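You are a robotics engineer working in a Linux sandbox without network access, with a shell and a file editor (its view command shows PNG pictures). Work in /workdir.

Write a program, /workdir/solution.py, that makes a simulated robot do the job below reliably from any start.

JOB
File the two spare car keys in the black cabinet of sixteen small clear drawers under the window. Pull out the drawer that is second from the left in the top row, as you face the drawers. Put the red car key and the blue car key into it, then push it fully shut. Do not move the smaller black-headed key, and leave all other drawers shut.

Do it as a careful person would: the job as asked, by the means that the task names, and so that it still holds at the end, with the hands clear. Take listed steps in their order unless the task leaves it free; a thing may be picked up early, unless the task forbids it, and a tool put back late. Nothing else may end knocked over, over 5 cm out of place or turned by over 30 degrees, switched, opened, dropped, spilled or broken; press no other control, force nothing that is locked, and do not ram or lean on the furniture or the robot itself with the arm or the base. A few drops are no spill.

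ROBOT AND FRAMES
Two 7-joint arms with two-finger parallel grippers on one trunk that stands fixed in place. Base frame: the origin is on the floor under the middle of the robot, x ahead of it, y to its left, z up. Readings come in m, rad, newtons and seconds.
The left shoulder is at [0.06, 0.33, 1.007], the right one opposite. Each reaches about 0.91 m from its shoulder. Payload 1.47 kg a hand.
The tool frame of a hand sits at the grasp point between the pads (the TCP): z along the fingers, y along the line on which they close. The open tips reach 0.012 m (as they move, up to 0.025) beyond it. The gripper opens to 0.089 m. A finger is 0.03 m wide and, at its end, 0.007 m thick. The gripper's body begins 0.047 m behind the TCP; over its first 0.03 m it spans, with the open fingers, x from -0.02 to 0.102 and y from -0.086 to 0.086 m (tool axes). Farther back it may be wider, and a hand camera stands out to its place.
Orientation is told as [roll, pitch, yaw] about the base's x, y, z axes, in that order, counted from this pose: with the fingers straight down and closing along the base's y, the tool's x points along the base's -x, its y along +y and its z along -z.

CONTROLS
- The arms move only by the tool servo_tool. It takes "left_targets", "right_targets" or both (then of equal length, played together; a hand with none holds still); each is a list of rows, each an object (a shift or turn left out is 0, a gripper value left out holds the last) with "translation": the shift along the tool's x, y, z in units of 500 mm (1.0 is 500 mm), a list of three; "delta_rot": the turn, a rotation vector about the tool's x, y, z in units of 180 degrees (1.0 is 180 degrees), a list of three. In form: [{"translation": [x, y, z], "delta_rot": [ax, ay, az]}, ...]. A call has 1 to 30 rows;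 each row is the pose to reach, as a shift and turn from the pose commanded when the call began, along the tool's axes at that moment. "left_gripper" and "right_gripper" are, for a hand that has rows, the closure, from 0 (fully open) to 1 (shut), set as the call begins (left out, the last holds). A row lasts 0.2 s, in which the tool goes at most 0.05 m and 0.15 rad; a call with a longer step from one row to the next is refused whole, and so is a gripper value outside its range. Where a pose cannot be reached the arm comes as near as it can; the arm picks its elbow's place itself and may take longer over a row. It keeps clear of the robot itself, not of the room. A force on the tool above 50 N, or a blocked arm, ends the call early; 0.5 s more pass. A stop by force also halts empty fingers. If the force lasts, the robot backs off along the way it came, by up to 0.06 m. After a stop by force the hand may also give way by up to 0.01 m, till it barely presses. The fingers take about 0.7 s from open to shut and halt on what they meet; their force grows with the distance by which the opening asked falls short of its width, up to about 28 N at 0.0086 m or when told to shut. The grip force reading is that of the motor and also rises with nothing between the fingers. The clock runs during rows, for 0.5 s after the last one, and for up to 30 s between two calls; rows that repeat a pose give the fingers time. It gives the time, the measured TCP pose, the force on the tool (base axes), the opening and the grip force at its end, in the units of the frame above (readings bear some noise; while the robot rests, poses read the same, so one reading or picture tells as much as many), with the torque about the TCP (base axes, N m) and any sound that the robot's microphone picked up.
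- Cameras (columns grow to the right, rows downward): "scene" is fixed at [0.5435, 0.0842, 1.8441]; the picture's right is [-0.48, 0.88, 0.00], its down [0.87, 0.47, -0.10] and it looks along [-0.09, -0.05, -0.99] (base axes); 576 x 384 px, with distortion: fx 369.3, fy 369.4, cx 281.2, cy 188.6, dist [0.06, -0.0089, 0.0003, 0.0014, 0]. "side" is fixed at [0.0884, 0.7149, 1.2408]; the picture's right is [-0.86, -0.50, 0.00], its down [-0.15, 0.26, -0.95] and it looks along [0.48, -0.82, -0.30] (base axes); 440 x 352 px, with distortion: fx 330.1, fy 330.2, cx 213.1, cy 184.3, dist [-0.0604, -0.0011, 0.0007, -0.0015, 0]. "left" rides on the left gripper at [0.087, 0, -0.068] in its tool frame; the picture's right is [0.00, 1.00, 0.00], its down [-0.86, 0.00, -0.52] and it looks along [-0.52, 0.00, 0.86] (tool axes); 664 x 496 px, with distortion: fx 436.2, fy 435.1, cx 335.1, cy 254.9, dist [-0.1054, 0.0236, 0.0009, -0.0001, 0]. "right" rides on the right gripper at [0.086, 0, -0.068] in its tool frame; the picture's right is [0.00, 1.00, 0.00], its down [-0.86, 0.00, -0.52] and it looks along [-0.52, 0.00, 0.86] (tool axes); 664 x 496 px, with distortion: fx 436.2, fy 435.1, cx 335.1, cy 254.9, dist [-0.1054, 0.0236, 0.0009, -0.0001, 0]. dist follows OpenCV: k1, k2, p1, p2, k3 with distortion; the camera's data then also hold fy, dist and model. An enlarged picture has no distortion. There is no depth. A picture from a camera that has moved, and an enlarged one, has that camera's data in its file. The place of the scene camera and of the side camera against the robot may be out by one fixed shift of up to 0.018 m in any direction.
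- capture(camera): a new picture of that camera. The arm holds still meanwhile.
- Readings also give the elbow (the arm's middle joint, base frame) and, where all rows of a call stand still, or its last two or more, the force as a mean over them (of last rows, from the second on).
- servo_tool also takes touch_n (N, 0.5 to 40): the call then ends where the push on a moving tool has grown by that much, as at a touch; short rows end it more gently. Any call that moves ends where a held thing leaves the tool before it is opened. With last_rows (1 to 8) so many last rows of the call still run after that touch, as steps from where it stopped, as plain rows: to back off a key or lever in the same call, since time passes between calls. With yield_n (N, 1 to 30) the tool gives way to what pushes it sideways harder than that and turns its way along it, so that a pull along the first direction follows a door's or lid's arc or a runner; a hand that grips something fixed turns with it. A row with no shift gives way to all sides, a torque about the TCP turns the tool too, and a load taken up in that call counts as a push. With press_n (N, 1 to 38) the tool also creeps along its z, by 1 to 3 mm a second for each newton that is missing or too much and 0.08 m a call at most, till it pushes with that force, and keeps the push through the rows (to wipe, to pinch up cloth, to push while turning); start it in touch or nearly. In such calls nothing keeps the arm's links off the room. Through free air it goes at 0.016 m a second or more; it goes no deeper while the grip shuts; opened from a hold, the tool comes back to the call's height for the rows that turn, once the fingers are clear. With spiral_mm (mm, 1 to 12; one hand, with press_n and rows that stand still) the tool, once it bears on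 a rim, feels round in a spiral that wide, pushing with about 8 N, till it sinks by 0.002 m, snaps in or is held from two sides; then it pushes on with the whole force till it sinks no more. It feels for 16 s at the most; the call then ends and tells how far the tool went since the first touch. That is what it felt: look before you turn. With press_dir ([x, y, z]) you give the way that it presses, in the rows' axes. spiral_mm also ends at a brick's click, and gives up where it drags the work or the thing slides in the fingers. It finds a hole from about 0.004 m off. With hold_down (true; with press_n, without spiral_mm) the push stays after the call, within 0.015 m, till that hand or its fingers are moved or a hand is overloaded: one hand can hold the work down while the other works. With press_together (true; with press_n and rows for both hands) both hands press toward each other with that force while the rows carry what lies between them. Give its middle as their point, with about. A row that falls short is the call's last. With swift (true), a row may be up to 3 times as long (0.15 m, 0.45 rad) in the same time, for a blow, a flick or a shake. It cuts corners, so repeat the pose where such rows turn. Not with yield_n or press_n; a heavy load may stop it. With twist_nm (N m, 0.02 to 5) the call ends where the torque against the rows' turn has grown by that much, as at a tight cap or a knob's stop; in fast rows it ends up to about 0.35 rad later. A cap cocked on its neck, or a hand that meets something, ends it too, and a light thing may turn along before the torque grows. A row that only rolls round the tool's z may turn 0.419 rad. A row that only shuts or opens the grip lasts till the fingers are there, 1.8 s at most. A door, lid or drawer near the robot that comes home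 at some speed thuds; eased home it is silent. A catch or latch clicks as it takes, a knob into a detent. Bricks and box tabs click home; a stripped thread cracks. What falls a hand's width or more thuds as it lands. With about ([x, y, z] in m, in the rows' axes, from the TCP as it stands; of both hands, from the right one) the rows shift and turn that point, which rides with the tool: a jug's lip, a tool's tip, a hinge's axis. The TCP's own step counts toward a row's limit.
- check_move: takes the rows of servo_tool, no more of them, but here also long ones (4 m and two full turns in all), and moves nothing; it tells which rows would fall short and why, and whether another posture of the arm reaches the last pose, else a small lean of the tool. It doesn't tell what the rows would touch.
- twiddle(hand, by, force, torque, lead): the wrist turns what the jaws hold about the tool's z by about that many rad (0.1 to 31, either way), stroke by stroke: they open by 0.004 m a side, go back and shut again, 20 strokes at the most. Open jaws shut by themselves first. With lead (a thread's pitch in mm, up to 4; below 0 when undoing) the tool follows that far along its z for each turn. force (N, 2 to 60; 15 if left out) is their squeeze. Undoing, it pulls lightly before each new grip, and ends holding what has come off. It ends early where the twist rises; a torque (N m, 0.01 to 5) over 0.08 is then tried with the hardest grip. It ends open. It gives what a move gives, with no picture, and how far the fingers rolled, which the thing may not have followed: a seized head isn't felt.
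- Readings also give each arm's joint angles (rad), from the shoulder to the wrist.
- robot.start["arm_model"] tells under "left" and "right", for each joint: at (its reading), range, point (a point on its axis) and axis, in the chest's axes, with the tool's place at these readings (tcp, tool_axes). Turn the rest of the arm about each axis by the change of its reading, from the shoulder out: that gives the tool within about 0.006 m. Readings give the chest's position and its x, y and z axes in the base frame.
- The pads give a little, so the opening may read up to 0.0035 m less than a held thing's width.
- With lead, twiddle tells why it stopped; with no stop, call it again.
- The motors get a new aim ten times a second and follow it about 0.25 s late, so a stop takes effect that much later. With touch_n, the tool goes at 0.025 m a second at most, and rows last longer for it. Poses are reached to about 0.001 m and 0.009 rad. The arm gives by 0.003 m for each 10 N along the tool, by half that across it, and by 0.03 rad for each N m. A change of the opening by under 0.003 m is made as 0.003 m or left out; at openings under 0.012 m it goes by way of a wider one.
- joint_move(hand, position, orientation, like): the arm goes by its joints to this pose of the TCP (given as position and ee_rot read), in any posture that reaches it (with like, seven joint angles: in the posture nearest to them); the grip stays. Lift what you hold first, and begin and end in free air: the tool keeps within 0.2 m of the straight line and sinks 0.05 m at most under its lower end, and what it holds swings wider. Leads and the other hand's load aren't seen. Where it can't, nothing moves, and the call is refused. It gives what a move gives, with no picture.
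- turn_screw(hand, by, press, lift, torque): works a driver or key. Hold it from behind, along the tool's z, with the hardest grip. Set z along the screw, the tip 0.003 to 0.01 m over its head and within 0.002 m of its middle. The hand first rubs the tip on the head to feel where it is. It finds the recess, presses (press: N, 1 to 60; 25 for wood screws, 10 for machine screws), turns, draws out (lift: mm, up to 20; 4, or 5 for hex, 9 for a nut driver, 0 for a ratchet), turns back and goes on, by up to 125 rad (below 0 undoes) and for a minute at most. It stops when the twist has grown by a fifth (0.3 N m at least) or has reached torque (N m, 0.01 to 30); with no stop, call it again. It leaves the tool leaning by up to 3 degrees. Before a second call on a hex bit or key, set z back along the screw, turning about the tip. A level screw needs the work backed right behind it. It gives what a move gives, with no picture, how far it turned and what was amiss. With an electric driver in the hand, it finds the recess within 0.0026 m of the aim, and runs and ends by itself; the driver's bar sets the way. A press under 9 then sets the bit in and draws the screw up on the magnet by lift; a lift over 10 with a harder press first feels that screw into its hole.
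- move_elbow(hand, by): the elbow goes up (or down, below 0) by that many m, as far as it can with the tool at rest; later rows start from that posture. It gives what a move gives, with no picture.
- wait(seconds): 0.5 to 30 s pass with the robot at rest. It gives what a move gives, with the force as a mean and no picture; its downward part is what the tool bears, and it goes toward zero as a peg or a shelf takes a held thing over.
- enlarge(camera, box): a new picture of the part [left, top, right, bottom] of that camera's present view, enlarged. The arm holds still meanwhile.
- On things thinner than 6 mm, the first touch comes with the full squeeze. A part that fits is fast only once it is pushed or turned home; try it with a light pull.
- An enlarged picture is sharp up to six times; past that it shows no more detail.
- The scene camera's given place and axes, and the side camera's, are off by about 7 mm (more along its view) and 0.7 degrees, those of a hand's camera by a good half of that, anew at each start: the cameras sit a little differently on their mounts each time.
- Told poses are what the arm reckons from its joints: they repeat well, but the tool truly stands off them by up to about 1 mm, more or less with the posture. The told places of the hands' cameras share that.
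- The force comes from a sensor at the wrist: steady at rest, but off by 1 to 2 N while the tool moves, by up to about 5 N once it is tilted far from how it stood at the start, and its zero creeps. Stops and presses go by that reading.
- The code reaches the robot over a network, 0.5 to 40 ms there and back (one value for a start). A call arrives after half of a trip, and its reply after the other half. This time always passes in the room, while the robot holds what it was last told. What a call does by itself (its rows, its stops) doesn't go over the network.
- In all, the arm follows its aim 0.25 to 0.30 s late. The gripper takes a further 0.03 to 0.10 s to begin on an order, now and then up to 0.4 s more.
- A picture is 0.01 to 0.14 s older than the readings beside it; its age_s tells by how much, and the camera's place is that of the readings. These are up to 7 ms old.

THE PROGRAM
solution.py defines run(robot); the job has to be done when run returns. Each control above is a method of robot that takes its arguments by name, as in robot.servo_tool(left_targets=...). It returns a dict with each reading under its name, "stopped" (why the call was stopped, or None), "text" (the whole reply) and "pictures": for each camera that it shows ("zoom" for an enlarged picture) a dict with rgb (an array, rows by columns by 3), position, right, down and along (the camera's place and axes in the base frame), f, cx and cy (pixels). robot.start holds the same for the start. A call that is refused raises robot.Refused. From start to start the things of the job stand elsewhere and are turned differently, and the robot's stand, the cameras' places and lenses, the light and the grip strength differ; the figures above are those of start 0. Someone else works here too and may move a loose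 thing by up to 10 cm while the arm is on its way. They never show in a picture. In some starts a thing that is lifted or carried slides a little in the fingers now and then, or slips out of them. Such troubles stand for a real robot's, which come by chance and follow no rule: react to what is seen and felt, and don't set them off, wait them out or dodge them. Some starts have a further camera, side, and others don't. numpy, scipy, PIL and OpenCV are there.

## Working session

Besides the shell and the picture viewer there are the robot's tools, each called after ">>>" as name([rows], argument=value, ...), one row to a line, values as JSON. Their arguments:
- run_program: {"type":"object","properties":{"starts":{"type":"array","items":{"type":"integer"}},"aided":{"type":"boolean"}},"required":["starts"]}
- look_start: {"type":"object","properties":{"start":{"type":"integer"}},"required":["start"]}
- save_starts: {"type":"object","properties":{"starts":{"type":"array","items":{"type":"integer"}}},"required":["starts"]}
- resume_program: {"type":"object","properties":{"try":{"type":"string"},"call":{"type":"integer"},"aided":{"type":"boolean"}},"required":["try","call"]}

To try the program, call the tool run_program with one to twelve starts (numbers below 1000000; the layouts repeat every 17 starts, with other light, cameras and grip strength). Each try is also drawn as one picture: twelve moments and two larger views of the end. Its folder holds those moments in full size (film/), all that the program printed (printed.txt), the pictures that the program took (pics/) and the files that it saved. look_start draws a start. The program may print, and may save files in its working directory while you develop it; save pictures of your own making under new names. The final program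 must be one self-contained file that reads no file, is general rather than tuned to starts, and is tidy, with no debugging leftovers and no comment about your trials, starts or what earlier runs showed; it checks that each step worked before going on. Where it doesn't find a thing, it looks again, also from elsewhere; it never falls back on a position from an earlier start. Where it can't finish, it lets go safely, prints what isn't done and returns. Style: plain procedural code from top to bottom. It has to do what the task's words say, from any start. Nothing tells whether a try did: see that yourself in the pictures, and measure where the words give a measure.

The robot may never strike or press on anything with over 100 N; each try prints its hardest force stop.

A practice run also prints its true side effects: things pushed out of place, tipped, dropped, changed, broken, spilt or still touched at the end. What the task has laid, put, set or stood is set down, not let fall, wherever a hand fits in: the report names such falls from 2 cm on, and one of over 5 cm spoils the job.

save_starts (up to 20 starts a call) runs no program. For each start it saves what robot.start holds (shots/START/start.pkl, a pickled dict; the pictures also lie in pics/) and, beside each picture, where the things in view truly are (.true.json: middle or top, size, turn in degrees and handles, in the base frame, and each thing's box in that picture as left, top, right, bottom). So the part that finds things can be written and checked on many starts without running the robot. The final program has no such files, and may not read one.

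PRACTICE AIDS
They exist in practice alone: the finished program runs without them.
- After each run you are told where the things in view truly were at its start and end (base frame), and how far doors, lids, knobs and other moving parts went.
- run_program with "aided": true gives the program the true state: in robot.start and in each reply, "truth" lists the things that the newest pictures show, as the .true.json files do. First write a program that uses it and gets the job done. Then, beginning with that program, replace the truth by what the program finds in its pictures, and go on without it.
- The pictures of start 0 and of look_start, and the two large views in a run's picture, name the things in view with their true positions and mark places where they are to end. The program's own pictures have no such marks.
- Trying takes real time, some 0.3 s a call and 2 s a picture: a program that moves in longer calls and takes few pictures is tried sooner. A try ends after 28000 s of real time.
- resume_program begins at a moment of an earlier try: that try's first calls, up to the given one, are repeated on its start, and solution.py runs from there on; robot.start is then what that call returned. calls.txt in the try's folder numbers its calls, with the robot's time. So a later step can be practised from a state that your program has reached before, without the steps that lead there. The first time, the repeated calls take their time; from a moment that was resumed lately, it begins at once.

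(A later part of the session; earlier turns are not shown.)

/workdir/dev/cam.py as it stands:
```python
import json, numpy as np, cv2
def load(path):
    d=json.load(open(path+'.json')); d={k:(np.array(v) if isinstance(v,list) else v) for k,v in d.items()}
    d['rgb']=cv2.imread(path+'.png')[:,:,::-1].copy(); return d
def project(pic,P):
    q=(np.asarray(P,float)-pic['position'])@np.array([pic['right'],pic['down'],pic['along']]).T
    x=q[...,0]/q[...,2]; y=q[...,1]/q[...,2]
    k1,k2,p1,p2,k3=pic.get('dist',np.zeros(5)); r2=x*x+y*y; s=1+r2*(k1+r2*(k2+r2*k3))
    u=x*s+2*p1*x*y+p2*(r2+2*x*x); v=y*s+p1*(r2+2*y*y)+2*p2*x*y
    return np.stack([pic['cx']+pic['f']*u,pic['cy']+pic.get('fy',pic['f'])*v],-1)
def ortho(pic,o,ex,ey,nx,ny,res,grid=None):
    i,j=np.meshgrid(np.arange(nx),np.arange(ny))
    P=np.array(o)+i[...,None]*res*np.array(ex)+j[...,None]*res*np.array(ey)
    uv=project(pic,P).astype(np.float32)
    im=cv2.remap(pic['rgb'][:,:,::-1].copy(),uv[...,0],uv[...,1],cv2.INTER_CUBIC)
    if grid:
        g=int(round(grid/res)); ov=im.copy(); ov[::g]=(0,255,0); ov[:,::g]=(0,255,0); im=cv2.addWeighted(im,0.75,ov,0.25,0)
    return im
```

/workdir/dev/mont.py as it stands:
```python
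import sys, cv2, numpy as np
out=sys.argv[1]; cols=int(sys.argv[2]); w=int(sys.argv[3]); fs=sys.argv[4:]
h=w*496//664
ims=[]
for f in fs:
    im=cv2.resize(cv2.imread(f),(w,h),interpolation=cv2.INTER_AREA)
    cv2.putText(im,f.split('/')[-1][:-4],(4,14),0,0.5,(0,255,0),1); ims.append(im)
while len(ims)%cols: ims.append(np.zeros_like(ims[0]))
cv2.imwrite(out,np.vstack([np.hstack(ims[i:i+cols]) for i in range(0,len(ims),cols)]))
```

View /workdir/pics/m.png

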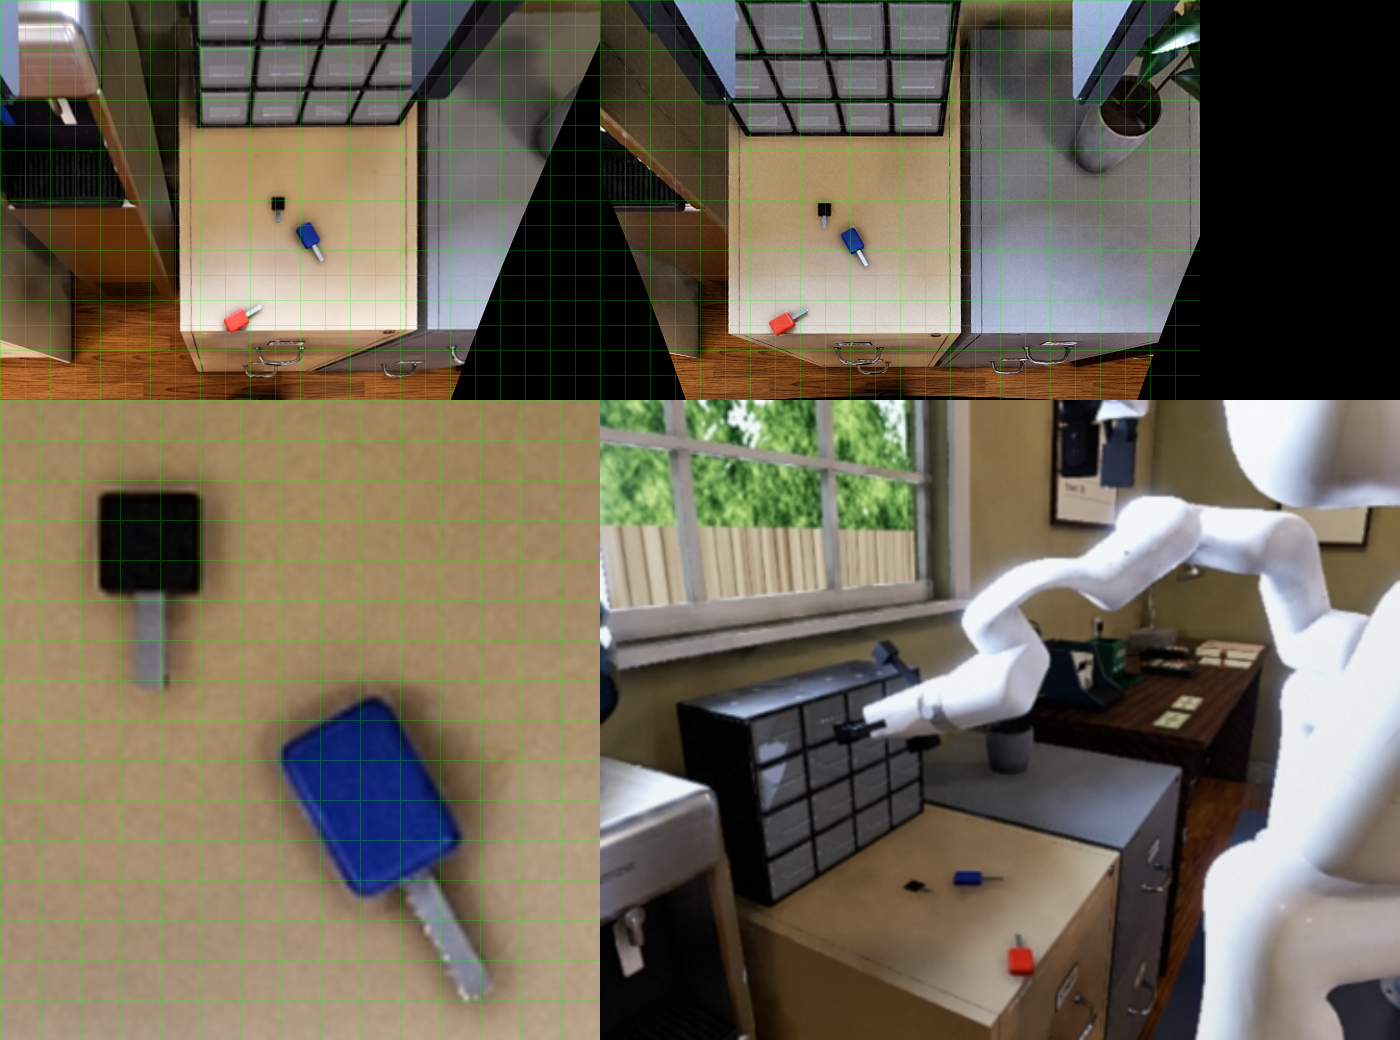

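View /workdir/runs/002_start0/film.png

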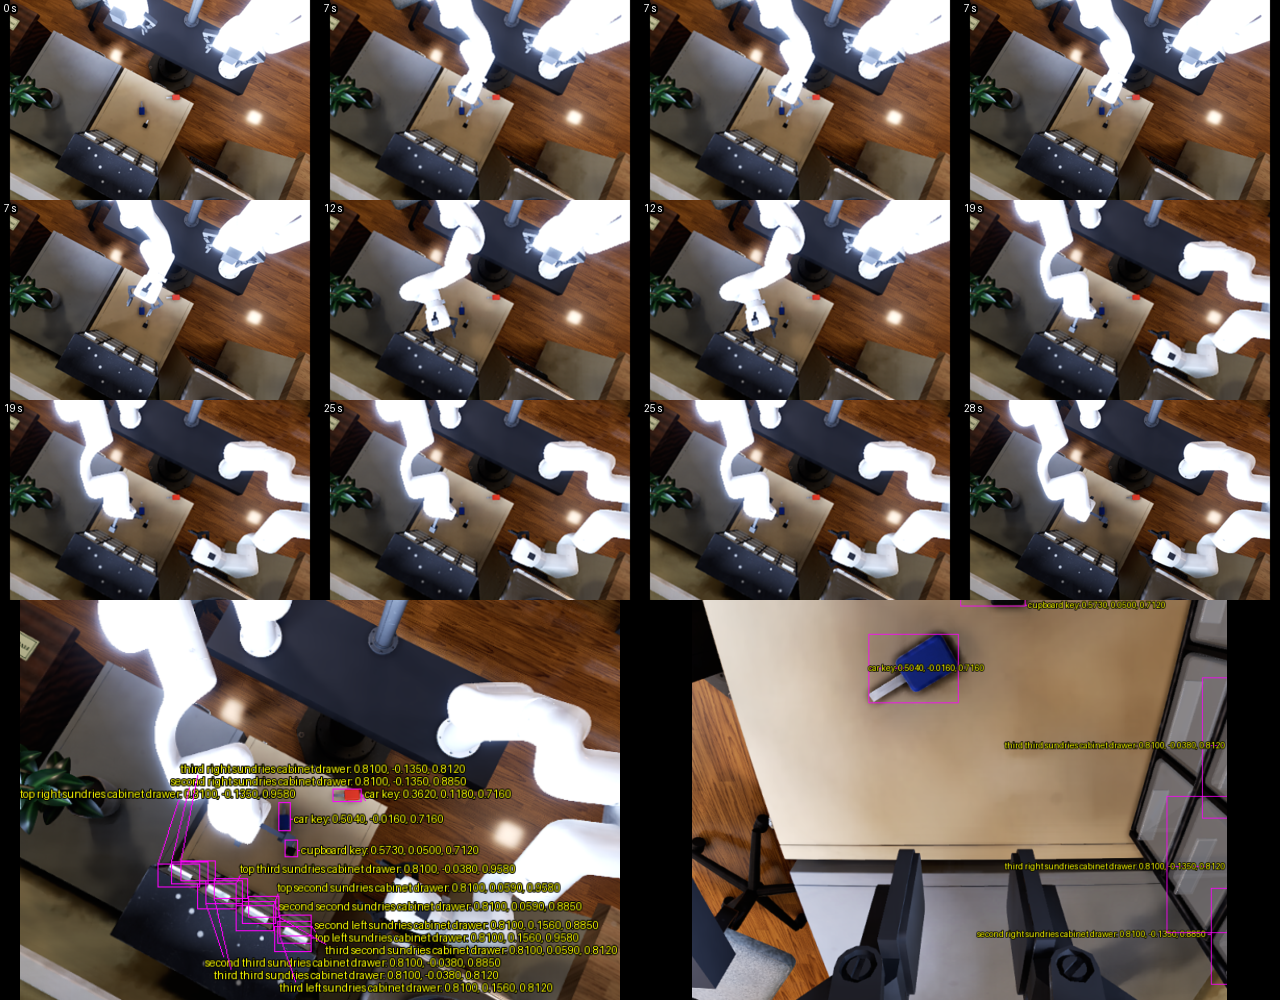

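```bash
cd /workdir/dev; python3 -c "
from cam import *
P='../runs/002_start0/pics/'
a=ortho(load(P+'024_left'),[0.69,-0.05,1.14],[-1,0,0],[0,0,-1],560,480,0.0005,0.01)
b=cv2.resize(cv2.imread(P+'009_side.png')[90:210,110:250],(560,480),interpolation=cv2.INTER_CUBIC)
c=cv2.resize(cv2.imread(P+'000_scene.png')[20:170,340:515],(560,480),interpolation=cv2.INTER_CUBIC)
d=cv2.resize(cv2.imread(P+'006_scene.png')[90:240,190:365],(560,480),interpolation=cv2.INTER_CUBIC)
cv2.imwrite('../pics/m.png',np.vstack([np.hstack([a,b]),np.hstack([c,d])]))
"
```

```text
(no output)
```

View /workdir/pics/m.png

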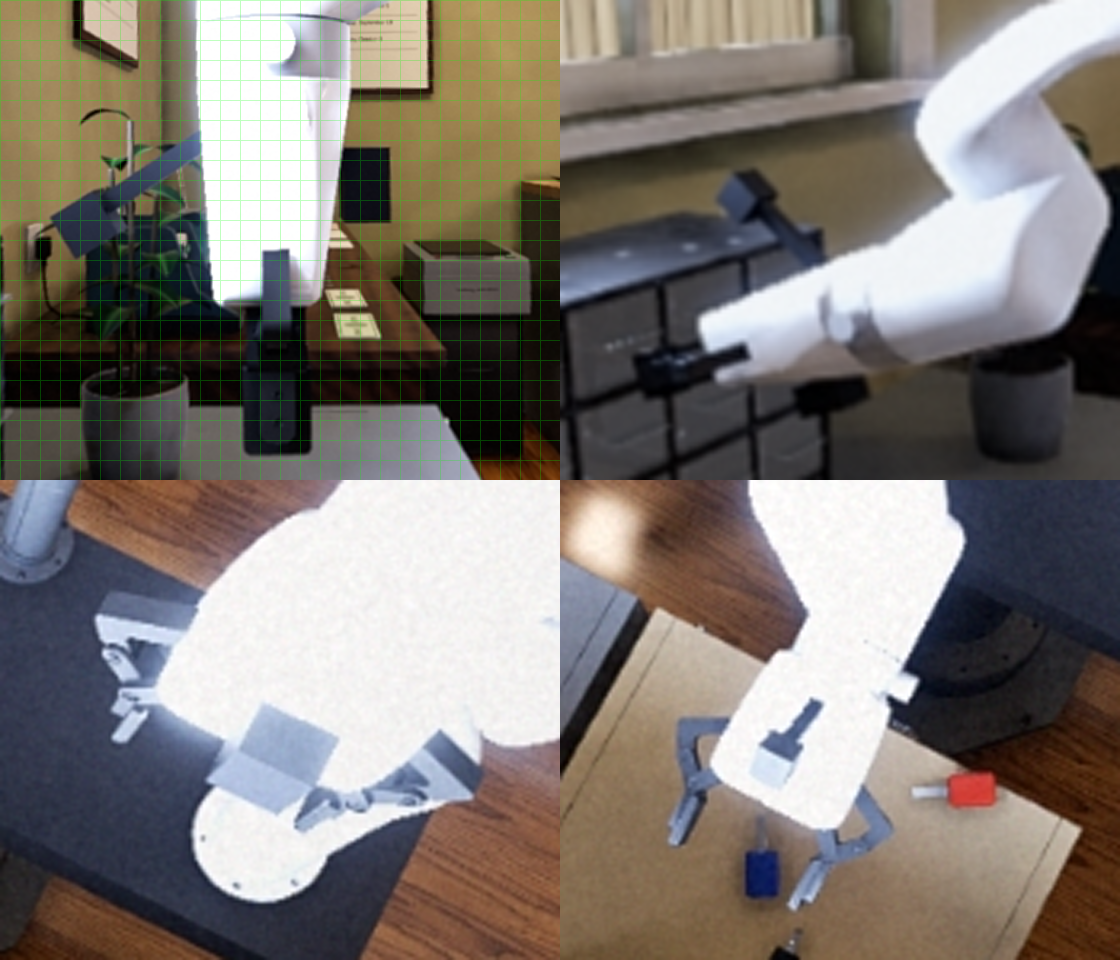

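```bash
cd /workdir/dev; cat > tri.py <<'E'
from cam import *
import sys
# top-down and side overlays to size the neighbours, in the cabinet frame
def cab(s):
    t=[t for t in json.load(open(f'../shots/{s}/pics/000_scene.true.json'))['things'] if 'handles' in t]
    if not t: t=[t for t in json.load(open(f'../shots/{s}/pics/000_right.true.json'))['things'] if 'handles' in t]
    h=t[0]['handles'][0]; return np.array([h[0]+0.010,h[1]-0.0485,0.71])
boxes=[([-0.02,-0.2,0],[0.16,0.2,0.302]),([-0.12,0.31,-0.3],[0.2,0.65,0.29]),([-0.09,0.33,0.29],[0.2,0.63,0.75]),([-0.2,-0.68,0],[0.12,-0.36,0.42]),([0.13,-0.7,0.36],[0.3,0.7,0.42])]
ims=[]
for s,c in [(4,'scene'),(8,'scene'),(13,'left'),(0,'side'),(5,'side'),(3,'scene')]:
    p=load(f'../shots/{s}/pics/000_{c}'); im=p['rgb'][:,:,::-1].copy(); o=cab(s)
    for (lo,hi),col in zip(boxes,[(0,255,0),(0,0,255),(255,0,255),(0,255,255),(255,255,0)]):
        for ax in range(3):
            for a in (0,1):
                for b in (0,1):
                    P=np.zeros((20,3)); P[:,ax]=np.linspace(lo[ax],hi[ax],20); P[:,(ax+1)%3]=(lo,hi)[a][(ax+1)%3]; P[:,(ax+2)%3]=(lo,hi)[b][(ax+2)%3]
                    q=(P+o-p['position'])@np.array([p['right'],p['down'],p['along']]).T
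                    ok=(q[:,2]>0.05)&(np.hypot(q[:,0],q[:,1])<1.3*q[:,2])
                    if ok.sum()>1: cv2.polylines(im,[project(p,P[ok]+o).astype(np.int32)],False,col,1)
    ims.append(cv2.resize(im,(520,390)))
cv2.imwrite('../pics/m.png',np.vstack([np.hstack(ims[:3]),np.hstack(ims[3:])]))
E
python3 tri.py
```

```text
(no output)
```

View /workdir/pics/m.png

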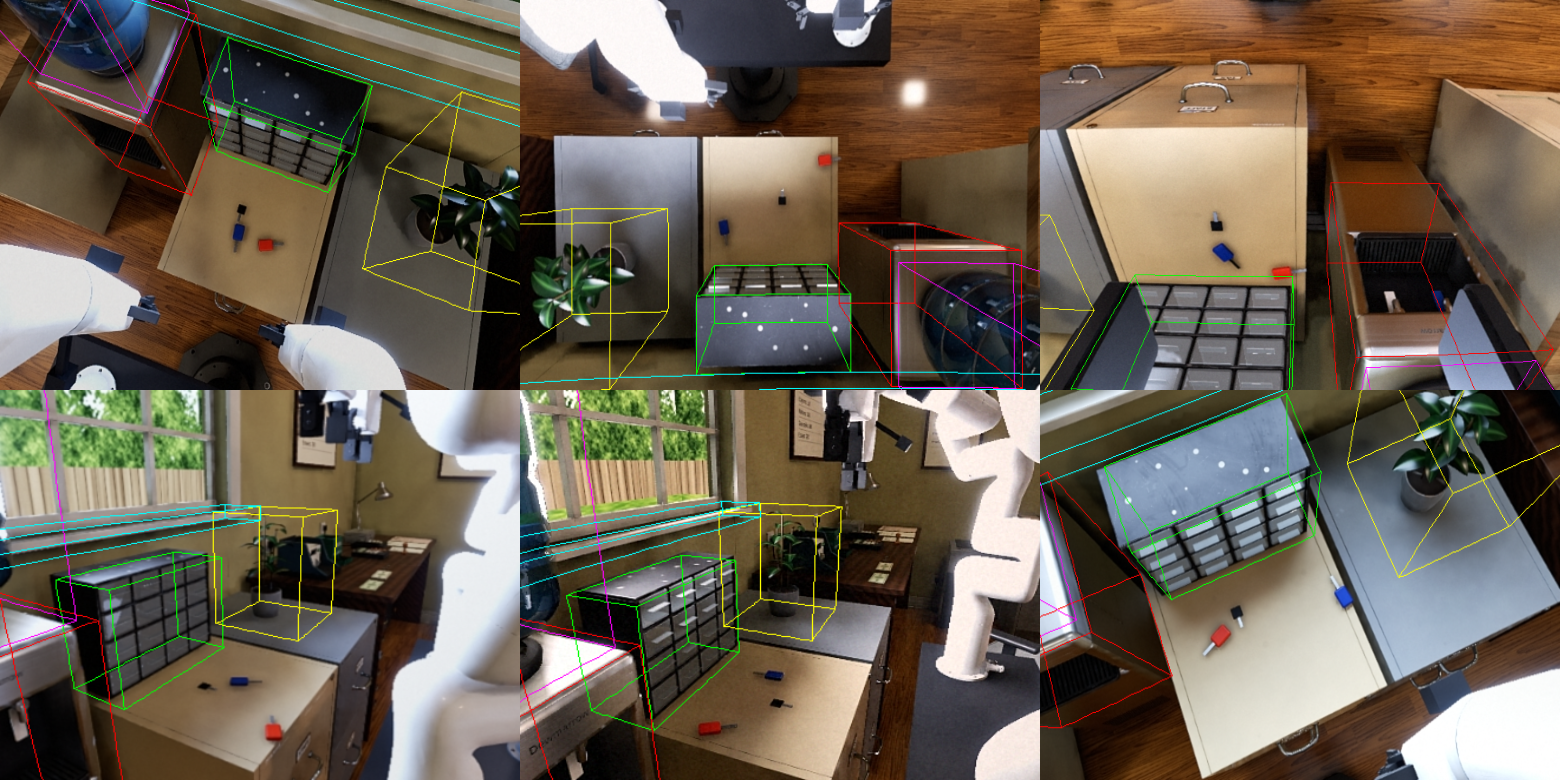

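```bash
cd /workdir/dev; cat > p0_head.py <<'E'
"""Files the red and the blue car key in the top row's second drawer and shuts it.

Lengths are in metres. Places are in the cabinet's frame unless a name says otherwise: its origin
is the middle of the front's lower edge, x points into the cabinet, y to the left and z up.
"""
import itertools

import cv2
import numpy as np
from scipy import ndimage, optimize
from scipy.spatial.transform import Rotation

HANDS = ("left", "right")
SIDE = {"left": 1.0, "right": -1.0}
UP = np.array([0.0, 0.0, 1.0])

# The cabinet and the furniture round it; a box is its lowest and its highest corner.
COLUMN, ROW = 0.097, 0.073
DRAWER_Y = COLUMN / 2
TAB_Z, TAB_WIDTH, TAB_REACH = 0.263, 0.057, 0.018
FLOOR_Z, RIM_Z = 0.231, 0.290
DRAWER_INSIDE, TRAVEL = 0.083, 0.125
TABLE_HEIGHT, TABLE_DEPTH, TABLE_HALF = 0.71, 0.405, 0.235
CABINET = ((0.0, -0.2, 0.0), (0.165, 0.2, 0.302))
TABS = ((-TAB_REACH, -0.18, 0.04), (0.0, 0.18, 0.268))
OPEN_DRAWER = ((-TRAVEL - TAB_REACH, 0.002, 0.222), (0.0, 0.095, RIM_Z))
COOLER = ((-0.12, 0.30, -0.7), (0.25, 0.66, 0.3))
BOTTLE = ((-0.09, 0.33, 0.3), (0.25, 0.64, 0.8))
PLANT = ((-0.19, -0.7, 0.0), (0.13, -0.38, 0.42))
SILL = ((0.13, -0.8, 0.35), (0.4, 0.8, 1.5))

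# The keys.
HEAD = np.array([0.044, 0.032, 0.013])
BLADE_LENGTH, BLADE_WIDTH, BLADE_TOP = 0.036, 0.008, 0.008
SMALL_HEAD, SMALL_LENGTH, SMALL_TOP = 0.025, 0.05, 0.0045

# The hand.
FULL_OPENING, FINGER_HALF = 0.0889, 0.015
TOOL_AT_ZERO = np.diag([-1.0, 1.0, -1.0])
EASY_POSTURE = np.array([0.5, 0.1, 0.0, 1.5, 0.0, 1.4, 0.5])
STRETCHED_ELBOW = 2.5

state = {}


class Trouble(Exception):
    """A step that cannot be finished."""
E
cat > p1_kin.py <<'E'


# ---------------------------------------------------------------- geometry and kinematics

def turn(axis, degrees):
    return Rotation.from_euler(axis, degrees, degrees=True).as_matrix()


def attitude(heading, tilt):
    """Tool axes with the camera toward the heading and the fingers swung that way by the tilt."""
    return turn("z", heading) @ turn("y", -tilt) @ np.diag([1.0, -1.0, -1.0])


def direction(degrees):
    return np.array([np.cos(np.radians(degrees)), np.sin(np.radians(degrees)), 0.0])


def wrapped(degrees):
    return (degrees + 180.0) % 360.0 - 180.0


def to_base(point, axes):
    return state["origin"] + state["axes"] @ point, state["axes"] @ axes


def read_pose(reading, hand):
    """The tool's pose in the base frame."""
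    axes = Rotation.from_euler("xyz", reading[hand + "_ee_rot"]).as_matrix() @ TOOL_AT_ZERO
    return np.array(reading[hand + "_position"], float), axes


def tool_pose(hand):
    point, axes = read_pose(state["reading"], hand)
    return state["axes"].T @ (point - state["origin"]), state["axes"].T @ axes


def joints(hand):
    return np.array(state["reading"][hand + "_joint angles"], float)


def forward(hand, postures):
    """Joint points, joint axes, tool place and tool axes for a stack of postures."""
    model = state["arms"][hand]
    rot = np.tile(state["axes"].T, (len(postures), 1, 1))
    shift = np.tile(state["axes"].T @ (state["chest"] - state["origin"]), (len(postures), 1))
    points, axes = [], []
    for j, (point, axis) in enumerate(zip(np.array(model["point"]), np.array(model["axis"]))):
        points.append(shift + rot @ point)
        axes.append(rot @ axis)
        rot = rot @ Rotation.from_rotvec(np.outer(postures[:, j] - model["at"][j], axis)).as_matrix()
        shift = points[-1] - rot @ point
    tool = shift + rot @ np.array(model["tcp"])
    return np.stack(points, 1), np.stack(axes, 1), tool, rot @ np.array(model["tool_axes"]).T


def inverse(hand, places, attitudes, seeds, relax=0.0, rounds=12):
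    """Postures for a stack of poses, eased toward an elbow-up arm by relax, and which are usable."""
    low, high = np.array(state["arms"][hand]["range"]).T + [[0.15], [-0.15]]
    high[3] = STRETCHED_ELBOW
    pull = np.array([0.0, 0.3, 1.0, 0.0, 0.5, 0.3, 0.05])
    postures = np.array(seeds, float)
    for k in range(rounds + 1):
        points, axes, tool, tool_axes = forward(hand, postures)
        twist = Rotation.from_matrix(attitudes @ tool_axes.transpose(0, 2, 1)).as_rotvec()
        error = np.hstack([places - tool, 0.3 * twist])
        if k == rounds:
            return postures, np.linalg.norm(error, axis=1) < 0.001
        slopes = np.concatenate([np.cross(axes, tool[:, None] - points), 0.3 * axes], 2)
        solver = slopes @ np.linalg.inv(slopes.transpose(0, 2, 1) @ slopes + 1e-4 * np.eye(6))
        drift = (relax if k < rounds - 6 else 0.0) * pull * (EASY_POSTURE - postures)
        error -= np.einsum("nji,nj->ni", slopes, drift)
        step = drift + np.einsum("nji,ni->nj", solver, error)
        step /= np.maximum(1.0, np.abs(step).max(1, keepdims=True) / 0.4)
        postures = np.clip(postures + step, low, high)


def postures_for(hand, places, attitudes):
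    """Elbow-up postures for a stack of poses, and which are usable."""
    places, attitudes = np.array(places), np.array(attitudes)
    seeds = np.tile(EASY_POSTURE, (len(places), 1))
    headings = np.arctan2(attitudes[:, 0, 1], -attitudes[:, 1, 1])
    seeds[:, 6] = np.radians(wrapped(np.degrees(seeds[:, 6] + SIDE[hand] * headings)))
    return inverse(hand, places, attitudes, seeds, relax=0.4, rounds=40)


def line(start, end, step=0.04, swing=0.13):
    """Poses along the straight way from one pose to another, without the first."""
    shift = end[0] - start[0]
    twist = Rotation.from_matrix(start[1].T @ end[1]).as_rotvec()
    count = max(1, int(np.ceil(max(np.linalg.norm(shift) / step, np.linalg.norm(twist) / swing))))
    return [(start[0] + shift * part, start[1] @ Rotation.from_rotvec(twist * part).as_matrix())
            for part in np.arange(1, count + 1) / count]


def follow(hand, posture, poses):
    """The postures that the arm passes on straight ways through the poses, or None."""
    _, _, tool, tool_axes = forward(hand, posture[None])
    passed = [posture]
    for start, end in zip([(tool[0], tool_axes[0])] + poses, poses):
        for place, axes in line(start, end, 0.03):
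            found, usable = inverse(hand, place[None], axes[None], passed[-1][None], rounds=3)
            if not usable[0] or np.abs(found[0] - passed[-1]).max() > 0.5:
                return None
            passed.append(found[0])
    return np.array(passed)


# ---------------------------------------------------------------- clearance

def link_angle(opening):
    return np.arcsin((opening / 2 - 0.009) / 0.055)


def tip_reach(opening):
    """How far the fingertips stand beyond the TCP at this opening."""
    return 0.055 * np.cos(link_angle(opening)) - 0.03


def grid(xs, ys, zs):
    return np.array(list(itertools.product(xs, ys, zs)), float)


def hand_points(opening):
    """Points on the outline of the fingers, knuckles, body and housings, in the tool's frame."""
    half, tip, knuckle = opening / 2, tip_reach(opening), link_angle(opening) + 0.55
    across = np.linspace(-FINGER_HALF, FINGER_HALF, 7)
    finger = np.vstack([
        grid(across, [half, half + 0.007], [tip, tip - 0.006]),
        grid(across, [half, half + 0.013], tip - np.array([0.012, 0.025, 0.04])),
        grid([-0.008, 0.008], [half + 0.02], [tip - 0.048]),
        grid([-0.008, 0.008], [half + 0.031], [tip - 0.057]),
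        grid([-0.008, 0.008], [0.036 + 0.053 * np.sin(knuckle)], [0.053 * np.cos(knuckle) - 0.091])])
    wide = np.linspace(-0.055, 0.055, 5)
    return np.vstack([
        finger, finger * [1, -1, 1],
        grid([-0.025, 0.025], wide, [-0.047]),
        grid([-0.033, 0.033], wide, [-0.08, -0.11]),
        grid([-0.04, 0.04], wide, [-0.14, -0.17]),
        grid([-0.057], [-0.02, 0.02], [-0.084, -0.124]),
        grid([0.05, 0.075, 0.101], [-0.013, 0.013], [-0.066, -0.105]),
        grid([0.115], [-0.013, 0.013], [-0.087])])


def room_boxes():
    return [CABINET, TABS, COOLER, BOTTLE, PLANT, SILL] + ([OPEN_DRAWER] if state["open"] else [])


def box_distance(points, boxes):
    low, high = np.array(boxes).transpose(1, 0, 2)
    outside = np.maximum(low - points[..., None, :], points[..., None, :] - high)
    return (np.linalg.norm(np.maximum(outside, 0), axis=-1) + np.minimum(outside.max(-1), 0)).min(-1)


def clearance(hand, postures, opening, boxes):
    """The least room that hand and arm leave to the boxes and the table in these postures."""
    points, axes, tool, tool_axes = forward(hand, postures)
    outline = tool[:, None] + hand_points(opening) @ tool_axes.transpose(0, 2, 1)
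    above_fingers = outline[:, hand_points(opening)[:, 2] < -0.03]
    gaps = [box_distance(outline, boxes).min(), above_fingers[..., 2].min()]
    balls = [(tool - back * tool_axes[..., 2], 0.052) for back in (0.18, 0.22, 0.26, 0.29)]
    balls += [(points[:, 3] + part * (points[:, 4] - points[:, 3]), 0.08) for part in np.linspace(0, 1, 6)]
    for centres, radius in balls:
        gaps.append(min(box_distance(centres, boxes).min(), centres[:, 2].min()) - radius)
    return min(gaps)
E
cat > t_kin.py <<'E'
import pickle, json, time
exec(open('p0_head.py').read()); exec(open('p1_kin.py').read())
np.set_printoptions(precision=2,suppress=True,linewidth=200)
def truth(s):
    th=[]
    for c in ('scene','right','left'): th+=json.load(open(f'../shots/{s}/pics/000_{c}.true.json'))['things']
    return th
def setup(s):
    d=pickle.load(open(f'../shots/{s}/start.pkl','rb'))
    h=[t for t in truth(s) if 'handles' in t][0]['handles'][0]
    state.update(origin=np.array([h[0]+0.010,h[1]-0.0485,0.71]),axes=np.eye(3),arms=d['arm_model'],chest=np.array(d['chest position']),reading=d,open=False)
    return d
if __name__=='__main__':
  setup(0)
  _,_,t,R=forward('right',np.array([[0.857, 0.497, -0.183, 1.728, -1.785, 0.627, 2.208]])); print(t+state['origin'],R[0]-attitude(0,70))
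  for s in (0,1,2,5,6,9,11,13,3):
    setup(s); print('start',s,state['origin'])
    for hand in HANDS:
        tilts=[0,10,15,20,25,30,35,40,50]
        t0=time.time()
        q,ok=postures_for(hand,[[-0.045,DRAWER_Y,0.33]]*len(tilts),[attitude(0,t) for t in tilts])
        i=np.argmax(ok); print('  ',hand,'place tilt',tilts[i] if ok.any() else None,q[i],round(time.time()-t0,2),end=' | ')
        tilts=[45,60,75]
        q,ok=postures_for(hand,[[-0.03,DRAWER_Y,0.27]]*3,[attitude(0,t) for t in tilts]); print('tab',ok,q[1])
E
python3 t_kin.py
```

```text
[[0.66 0.06 0.97]] [[-0. -0.  0.]
 [-0.  0. -0.]
 [ 0. -0.  0.]]
start 0 [0.74 0.01 0.71]
   left place tilt 10 [ 0.44  0.71 -0.02  0.87 -0.06  1.41  0.43] 0.01 | tab [ True  True  True] [ 0.49  0.4  -0.09  1.77 -1.66  0.34  1.91]
   right place tilt 20 [ 0.63  0.92 -0.06  0.57 -0.15  1.37  0.61] 0.01 | tab [ True  True  True] [ 0.81  0.6  -0.27  1.52 -1.28  0.43  1.71]
start 1 [0.79 0.06 0.71]
   left place tilt 15 [ 0.35  0.76 -0.02  0.81 -0.07  1.32  0.35] 0.01 | tab [ True  True  True] [ 0.38  0.5  -0.11  1.65 -1.65  0.21  1.84]
   right place tilt 40 [ 0.72  0.99 -0.15  0.61 -0.34  1.01  0.78] 0.01 | tab [ True  True  True] [ 0.84  0.88 -0.35  1.13 -0.89  0.46  1.41]
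start 2 [ 0.79 -0.04  0.71]
   left place tilt 25 [ 0.53  0.78 -0.06  0.84 -0.17  1.13  0.53] 0.01 | tab [ True  True  True] [ 0.68  0.63 -0.3   1.5  -1.28  0.29  1.65]
   right place tilt 25 [ 0.55  0.87 -0.07  0.7  -0.17  1.2   0.55] 0.01 | tab [ True  True  True] [ 0.72  0.66 -0.33  1.46 -1.22  0.3   1.62]
start 5 [ 0.69 -0.09  0.71]
   left place tilt 10 [ 0.61  0.76 -0.03  0.78 -0.08  1.46  0.6 ] 0.01 | tab [ True  True  True] [ 0.77  0.43 -0.16  1.75 -1.48  0.5   1.87]
   right place tilt 0 [ 0.46  0.74  0.    0.76 -0.    1.64  0.46] 0.01 | tab [ True  True  True] [ 0.55  0.29 -0.05  1.92 -1.69  0.42  1.98]
start 6 [0.69 0.01 0.71]
   left place tilt 0 [ 0.44  0.68  0.    0.86 -0.    1.59  0.44] 0.01 | tab [ True  True  True] [ 0.49  0.27 -0.03  1.95 -1.74  0.4   2.01]
   right place tilt 10 [ 0.63  0.88 -0.03  0.56 -0.08  1.55  0.61] 0.01 | tab [ True  True  True] [ 0.82  0.46 -0.18  1.7  -1.42  0.51  1.85]
start 9 [ 0.74 -0.04  0.71]
   left place tilt 15 [ 0.53  0.73 -0.04  0.86 -0.1   1.32  0.52] 0.01 | tab [ True  True  True] [ 0.64  0.47 -0.17  1.69 -1.51  0.38  1.84]
   right place tilt 15 [ 0.55  0.81 -0.04  0.73 -0.1   1.38  0.53] 0.01 | tab [ True  True  True] [ 0.69  0.5  -0.19  1.65 -1.45  0.39  1.81]
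start 11 [0.84 0.01 0.71]
   left place tilt 30 [ 0.44  0.83 -0.07  0.81 -0.17  1.02  0.46] 0.01 | tab [ True  True  True] [ 0.77  0.77 -0.6   1.45 -0.74  0.06  1.24]
   right place tilt 50 [ 0.67  0.88 -0.2   0.91 -0.48  0.67  0.87] 0.01 | tab [ True  True  True] [ 0.73  0.94 -0.36  1.05 -0.78  0.38  1.26]
start 13 [ 0.84 -0.14  0.71]
   left place tilt 50 [ 0.68  1.05 -0.2   0.61 -0.44  0.8   0.84] 0.01 | tab [False  True  True] [ 0.73  1.04 -0.33  0.88 -0.71  0.48  1.2 ]
   right place tilt 25 [ 0.37  0.89 -0.05  0.66 -0.12  1.18  0.38] 0.01 | tab [ True  True  True] [ 0.85  0.79 -0.72  1.57 -0.27 -0.05  0.84]
start 3 [0.79 0.01 0.71]
   left place tilt 20 [ 0.44  0.75 -0.04  0.86 -0.12  1.21  0.44] 0.01 | tab [ True  True  True] [ 0.54  0.55 -0.22  1.58 -1.48  0.25  1.76]
   right place tilt 30 [ 0.62  1.02 -0.1   0.47 -0.21  1.22  0.62] 0.01 | tab [ True  True  True] [ 0.8   0.76 -0.36  1.32 -1.04  0.37  1.51]
```

```bash
cd /workdir/dev; sed -i 's/^STRETCHED_ELBOW = 2.5/STRETCHED_ELBOW = 0.72/' p0_head.py; sed -i 's/    high\[3\] = STRETCHED_ELBOW/    low[3] = STRETCHED_ELBOW/' p1_kin.py
cat > e2.py <<'E'
import pickle
np.set_printoptions(precision=3,suppress=True,linewidth=200)
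def jmove(hand,pose):
    q,ok=postures_for(hand,[pose[0]],[pose[1]])
    if not ok[0]: print('no ik',hand,pose[0]); return False
    c=clearance(hand,np.linspace(joints(hand),q[0],20),FULL_OPENING,room_boxes())
    if c<0.02: print('not clear',hand,pose[0],c); return False
    p,R=to_base(*pose)
    try:
        state['reading']=r=state['robot'].joint_move(hand=hand,position=p.tolist(),orientation=Rotation.from_matrix(R@TOOL_AT_ZERO).as_euler('xyz').tolist(),like=q[0].tolist())
    except state['robot'].Refused as e:
        print('refused',hand,e); return False
    print(hand,'q',q[0],'dq',joints(hand)-q[0],'c',round(c,3),r['stopped'],r['t'])
    return True
def view(hand,azim,elev,dist,roll=0,target=(0,0,0.15)):
    R=attitude(azim,121-elev)
    along=R@np.array([-0.52,0,0.856]); R=Rotation.from_rotvec(along/np.linalg.norm(along)*np.radians(roll)).as_matrix()@R
    cam=np.array(target)-dist*along
    return cam-R@np.array([0.087,0,-0.068]),R
def run(robot):
    d=robot.start
    h=[t for t in d['truth'] if 'handles' in t and 'top second' in t['name']][0]['handles'][0]
    state.update(robot=robot,origin=np.array([h[0]+0.010,h[1]-0.0485,0.71]),axes=np.eye(3),arms=d['arm_model'],chest=np.array(d['chest position']),reading=d,open=False)
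    out={'origin':state['origin'],'truth':d['truth'],'views':[(h,'start',d['pictures'][h],read_pose(d,h)) for h in HANDS]}
    park={h:(np.array([0.25,SIDE[h]*0.42,1.2])-state['origin'],attitude(0,0)) for h in HANDS}
    jmove('left',park['left']); jmove('right',park['right'])
    for hand in HANDS:
        s=-SIDE[hand]
        for name,pose in [('a',view(hand,0,40,0.42,target=(0,0,0.12))),('b',view(hand,30*s,40,0.40,target=(0,0,0.12))),('c',view(hand,-20*s,45,0.42,target=(0,0,0.12))),('d',view(hand,0,55,0.45,target=(0,0,0.11))),('e',view(hand,10*s,42,0.45,roll=-60*s,target=(0,0,0.14))),
                          ('top',view(hand,0,88,0.48,target=(-0.25,0,0)))]:
            if jmove(hand,pose):
                r=robot.capture(camera=hand)
                out['views'].append((hand,name,r['pictures'][hand],read_pose(state['reading'],hand)))
                out.setdefault('seen',[]).append(r.get('truth'))
        jmove(hand,park[hand])
    pickle.dump(out,open('views.pkl','wb'))
E
cat p0_head.py p1_kin.py e2.py > ../solution.py
```

```text
(no output)
```

>>> run_program(starts=[4], aided=true)

```text
start 4: the program ran to its end; ended at 49 s after 27 calls; force stops 0; side effects: none; picture: runs/003_start4/film.png
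truly, at the start (base frame, m): top second sundries cabinet drawer middle [0.86, 0.109, 0.958], slid to 0.0 (shut 0.0, open 0.125); car key middle [0.561, -0.022, 0.716], turned -67.0 degrees; top second sundries cabinet drawer inside top [0.861, 0.109, 0.941], turned -90.0 degrees; car key middle [0.543, 0.085, 0.716], turned -174.0 degrees
truly, at the end (base frame, m): top second sundries cabinet drawer middle [0.86, 0.109, 0.958], slid to 0.0 (shut 0.0, open 0.125); car key middle [0.561, -0.022, 0.716], turned -67.0 degrees; car key middle [0.543, 0.085, 0.716], turned -174.0 degrees
truly, parts that move: top second sundries cabinet drawer slides from 0 (shut) to 125 (open) mm: 0 at the start, 0 to 0 on the way, 0 at the end; top third sundries cabinet drawer slides from 0 (shut) to 125 (open) mm: 0 at the start, 0 to 0 on the way, 0 at the end; second second sundries cabinet drawer slides from 0 (shut) to 125 (open) mm: 0 at the start, 0 to 0 on the way, 0 at the end; second third sundries cabinet drawer slides from 0 (shut) to 125 (open) mm: 0 at the start, 0 to 0 on the way, 0 at the end; top left sundries cabinet drawer slides from 0 (shut) to 125 (open) mm: 0 at the start, 0 to 0 on the way, 0 at the end; top right sundries cabinet drawer slides from 0 (shut) to 125 (open) mm: 0 at the start, 0 to 0 on the way, 0 at the end; second left sundries cabinet drawer slides from 0 (shut) to 125 (open) mm: 0 at the start, 0 to 0 on the way, 0 at the end; second right sundries cabinet drawer slides from 0 (shut) to 125 (open) mm: 0 at the start, 0 to 0 on the way, 0 at the end
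left q [-0.333 -0.751 -0.049  1.973 -0.036  1.92  -0.381] dq [ 0.01  -0.003 -0.007  0.001 -0.001  0.     0.009] c 0.297 None 3.0
right q [-0.332 -0.752 -0.049  1.973 -0.035  1.919 -0.379] dq [ 0.021  0.002 -0.009 -0.003 -0.007  0.004  0.011] c 0.192 None 6.1
left q [ 0.776 -0.081  0.006  2.476 -2.101  0.939  2.507] dq [-0.09  -0.003  0.088  0.001  0.001 -0.009  0.005] c 0.129 None 10.1
left q [ 1.949 -1.265 -1.564  2.692  0.14  -0.939 -1.349] dq [ 0.004  0.05  -0.028  0.003 -0.046  0.     0.075] c 0.131 None 15.1
left q [ 1.085  0.287 -0.125  1.931 -1.494  1.2    2.174] dq [-0.003 -0.001  0.003  0.001 -0.003  0.001 -0.001] c 0.132 None 19.7
left q [ 0.578 -0.156  0.031  2.238 -1.591  0.547  1.875] dq [ 0.005  0.002 -0.003 -0.    -0.002  0.005  0.003] c 0.189 None 21.2
left q [ 1.371 -0.609 -1.006  2.695  0.015 -0.317 -1.329] dq [-0.008  0.009 -0.019  0.002 -0.092 -0.004  0.083] c 0.223 None 25.6
left q [ 0.614 -0.248  0.064  2.143 -0.458  0.834  0.92 ] dq [-0.007 -0.002  0.004  0.002  0.004 -0.005 -0.005] c 0.223 None 28.8
left q [-0.333 -0.751 -0.049  1.973 -0.036  1.92  -0.381] dq [ 0.012 -0.003 -0.005  0.001 -0.002  0.     0.009] c 0.181 None 31.1
right q [ 1.039  0.196 -0.057  2.154 -1.886  1.04   2.392] dq [-0.07   0.001  0.076  0.001 -0.009  0.016  0.004] c 0.021 None 35.5
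right q [ 0.426  0.351  0.014  2.513 -0.092 -1.137  0.021] dq [-0.854  0.225  0.981  0.004  0.13   0.004 -0.511] c 0.14 None 39.6
right q [ 1.302  0.639 -0.293  1.448 -1.267  1.239  2.009] dq [ 0.007 -0.    -0.009  0.001  0.003 -0.002 -0.   ] c 0.109 None 43.4
right q [ 0.888  0.109 -0.042  1.945 -1.451  0.757  1.843] dq [ 0.014 -0.004 -0.017  0.006 -0.005 -0.007  0.002] c 0.185 None 45.0
refused right it found no way there; nothing moved
right q [ 0.897  0.048 -0.014  1.808 -0.536  0.966  1.121] dq [-0.028 -0.003  0.026  0.002  0.004 -0.001 -0.006] c 0.225 None 46.8
right q [-0.332 -0.752 -0.049  1.973 -0.035  1.919 -0.379] dq [ 0.011 -0.    -0.007 -0.001 -0.003  0.001  0.005] c 0.1 None 49.2
```

```bash
cd /workdir; python3 dev/mont.py pics/m.png 4 380 $(ls runs/003_start4/pics/*.png | grep -v 000_); ls runs/003_start4; python3 -c "
import pickle
d=pickle.load(open('runs/003_start4/views.pkl','rb'))
seen={}
for l in d['seen']:
    for t in l or []:
        if 'sundries' not in t['name']: seen[t['name']]=t
for t in seen.values(): print(t)
"
```

```text
calls.txt
film
film.png
pics
printed.txt
solution.py
views.pkl
{'name': 'car key', 'centre': [0.543, 0.085, 0.716], 'size': [0.08, 0.032, 0.013], 'yaw': -174.0, 'tilt': 0, 'foot_top_z': [0.71, 0.723]}
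{'name': 'cupboard key', 'centre': [0.615, 0.1, 0.712], 'size': [0.05, 0.026, 0.005], 'yaw': -180.0, 'tilt': 0, 'foot_top_z': [0.71, 0.715]}
```

View /workdir/pics/m.png

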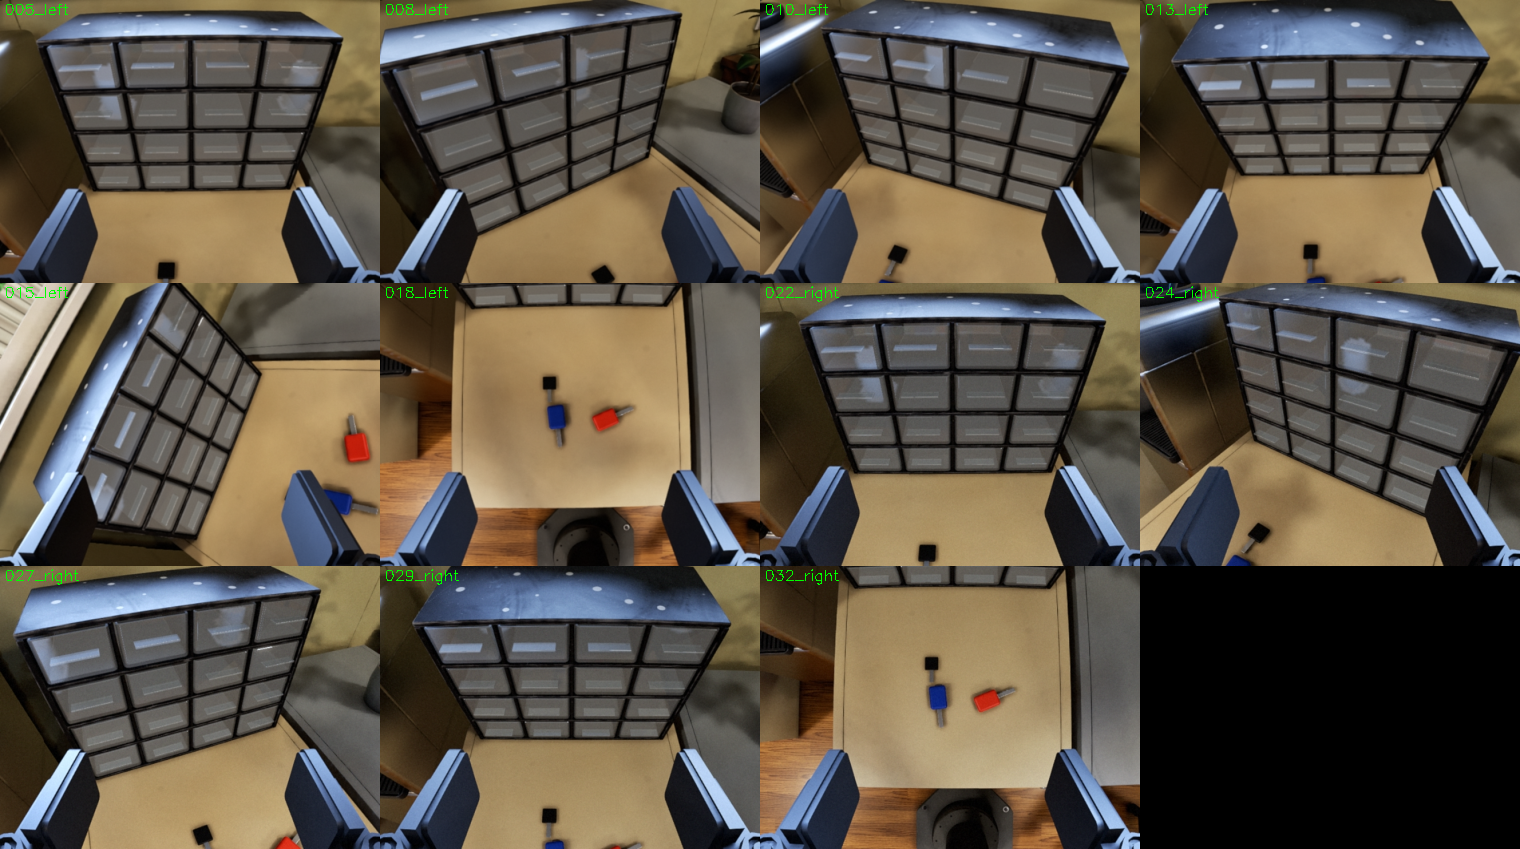

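```bash
cd /workdir/dev; cat > t_view.py <<'E'
exec(open('t_kin.py').read().split("if __name__")[0])
exec(open('e2.py').read().split("def run")[0])
np.set_printoptions(precision=2)
for s in (5,6,4,13,11):
    setup(s); print('start',s,state['origin'])
    for hand in HANDS:
        k=-SIDE[hand]
        ps=[view(hand,0,50,0.42,target=(0,0,0.12)),view(hand,25*k,56,0.44,target=(0,0,0.11)),view(hand,-25*k,52,0.42,target=(0,0,0.11))]
        q,ok=postures_for(hand,[p[0] for p in ps],[p[1] for p in ps]); print('  ',hand,ok,*q)
print(ps)
E
python3 t_view.py
python3 - <<'E'
s=open('/workdir/dev/e2.py').read()
a=s.index("[('a',"); b=s.index("('top'")
s=s[:a]+"[('a',view(hand,0,50,0.42,target=(0,0,0.12))),('b',view(hand,25*s,56,0.44,target=(0,0,0.11))),('c',view(hand,-25*s,52,0.42,target=(0,0,0.11))),"+s[b:]
open('/workdir/dev/e2.py','w').write(s)
E
cat p0_head.py p1_kin.py e2.py > ../solution.py
```

```text
start 5 [ 0.69 -0.09  0.71]
   left [ True  True  True] [ 1.13  0.05 -0.02  2.12 -1.53  1.01  2.09] [-0.34 -0.43  0.97  2.57 -0.08 -0.29  0.45] [ 1.41  0.71 -0.3   1.23 -1.03  1.44  1.88]
   right [ True  True  True] [ 0.76 -0.45  0.03  2.62 -1.72  0.73  2.1 ] [ 0.6  -0.59 -0.3   2.85 -0.03 -0.27 -0.15] [ 1.13  0.12 -0.05  2.02 -1.28  1.32  2.09]
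start 6 [0.69 0.01 0.71]
   left [ True  True  True] [ 0.92 -0.23  0.05  2.42 -1.63  0.89  2.12] [ 0.31 -0.43  0.19  2.76  0.02 -0.33  0.07] [ 1.29  0.35 -0.16  1.73 -1.2   1.37  2.04]
   right [ True  True  True] [ 0.96 -0.17  0.04  2.36 -1.61  0.92  2.11] [ 0.2  -0.41  0.35  2.72  0.08 -0.33  0.09] [ 1.32  0.42 -0.19  1.64 -1.17  1.38  2.01]
start 4 [0.79 0.06 0.71]
   left [ True  True  True] [ 0.64 -0.11  0.    2.3  -1.86  0.63  2.17] [ 0.45 -0.13 -0.33  2.45 -0.74 -0.39  0.53] [ 1.07  0.37 -0.17  1.71 -1.28  1.18  1.98]
   right [ True  True  True] [ 0.91  0.15 -0.05  2.01 -1.66  0.81  2.07] [ 0.69  0.02 -0.03  2.3   0.61 -0.37 -0.48] [ 1.24  0.78 -0.32  1.13 -1.03  1.28  1.79]
start 13 [ 0.84 -0.14  0.71]
   left [ True  True False] [ 1.04  0.45 -0.19  1.62 -1.5   0.77  1.94] [ 1.25  0.32 -0.64  2.    0.39 -0.24 -0.13] [ 1.17  1.2  -0.52  0.72 -0.71  1.46  1.47]
   right [ True  True  True] [ 0.43 -0.09 -0.04  2.25 -2.12  0.43  2.29] [ 1.58 -0.46 -1.32  2.39  0.24 -0.25 -0.7 ] [ 0.85  0.29 -0.13  1.82 -1.4   1.03  1.99]
start 11 [0.84 0.01 0.71]
   left [ True  True  True] [ 0.68  0.11 -0.02  2.05 -1.81  0.64  2.12] [ 0.19  0.06  0.07  2.26 -0.5  -0.35  0.39] [ 1.1   0.63 -0.28  1.35 -1.15  1.14  1.84]
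   right [ True  True  True] [ 0.73  0.15 -0.03  2.   -1.77  0.67  2.1 ] [ 0.3   0.07  0.04  2.26 -0.26 -0.33  0.2 ] [ 1.13  0.7  -0.31  1.25 -1.1   1.16  1.81]
[(array([-0.23,  0.  ,  0.34]), array([[ 0.33,  0.  ,  0.95],
       [ 0.  , -1.  ,  0.  ],
       [ 0.95,  0.  , -0.33]])), (array([-0.2 , -0.09,  0.37]), array([[ 0.38,  0.42,  0.82],
       [ 0.18, -0.91,  0.38],
       [ 0.91,  0.  , -0.42]])), (array([-0.2 ,  0.1 ,  0.34]), array([[ 0.32, -0.42,  0.85],
       [-0.15, -0.91, -0.39],
       [ 0.93,  0.  , -0.36]]))]
```

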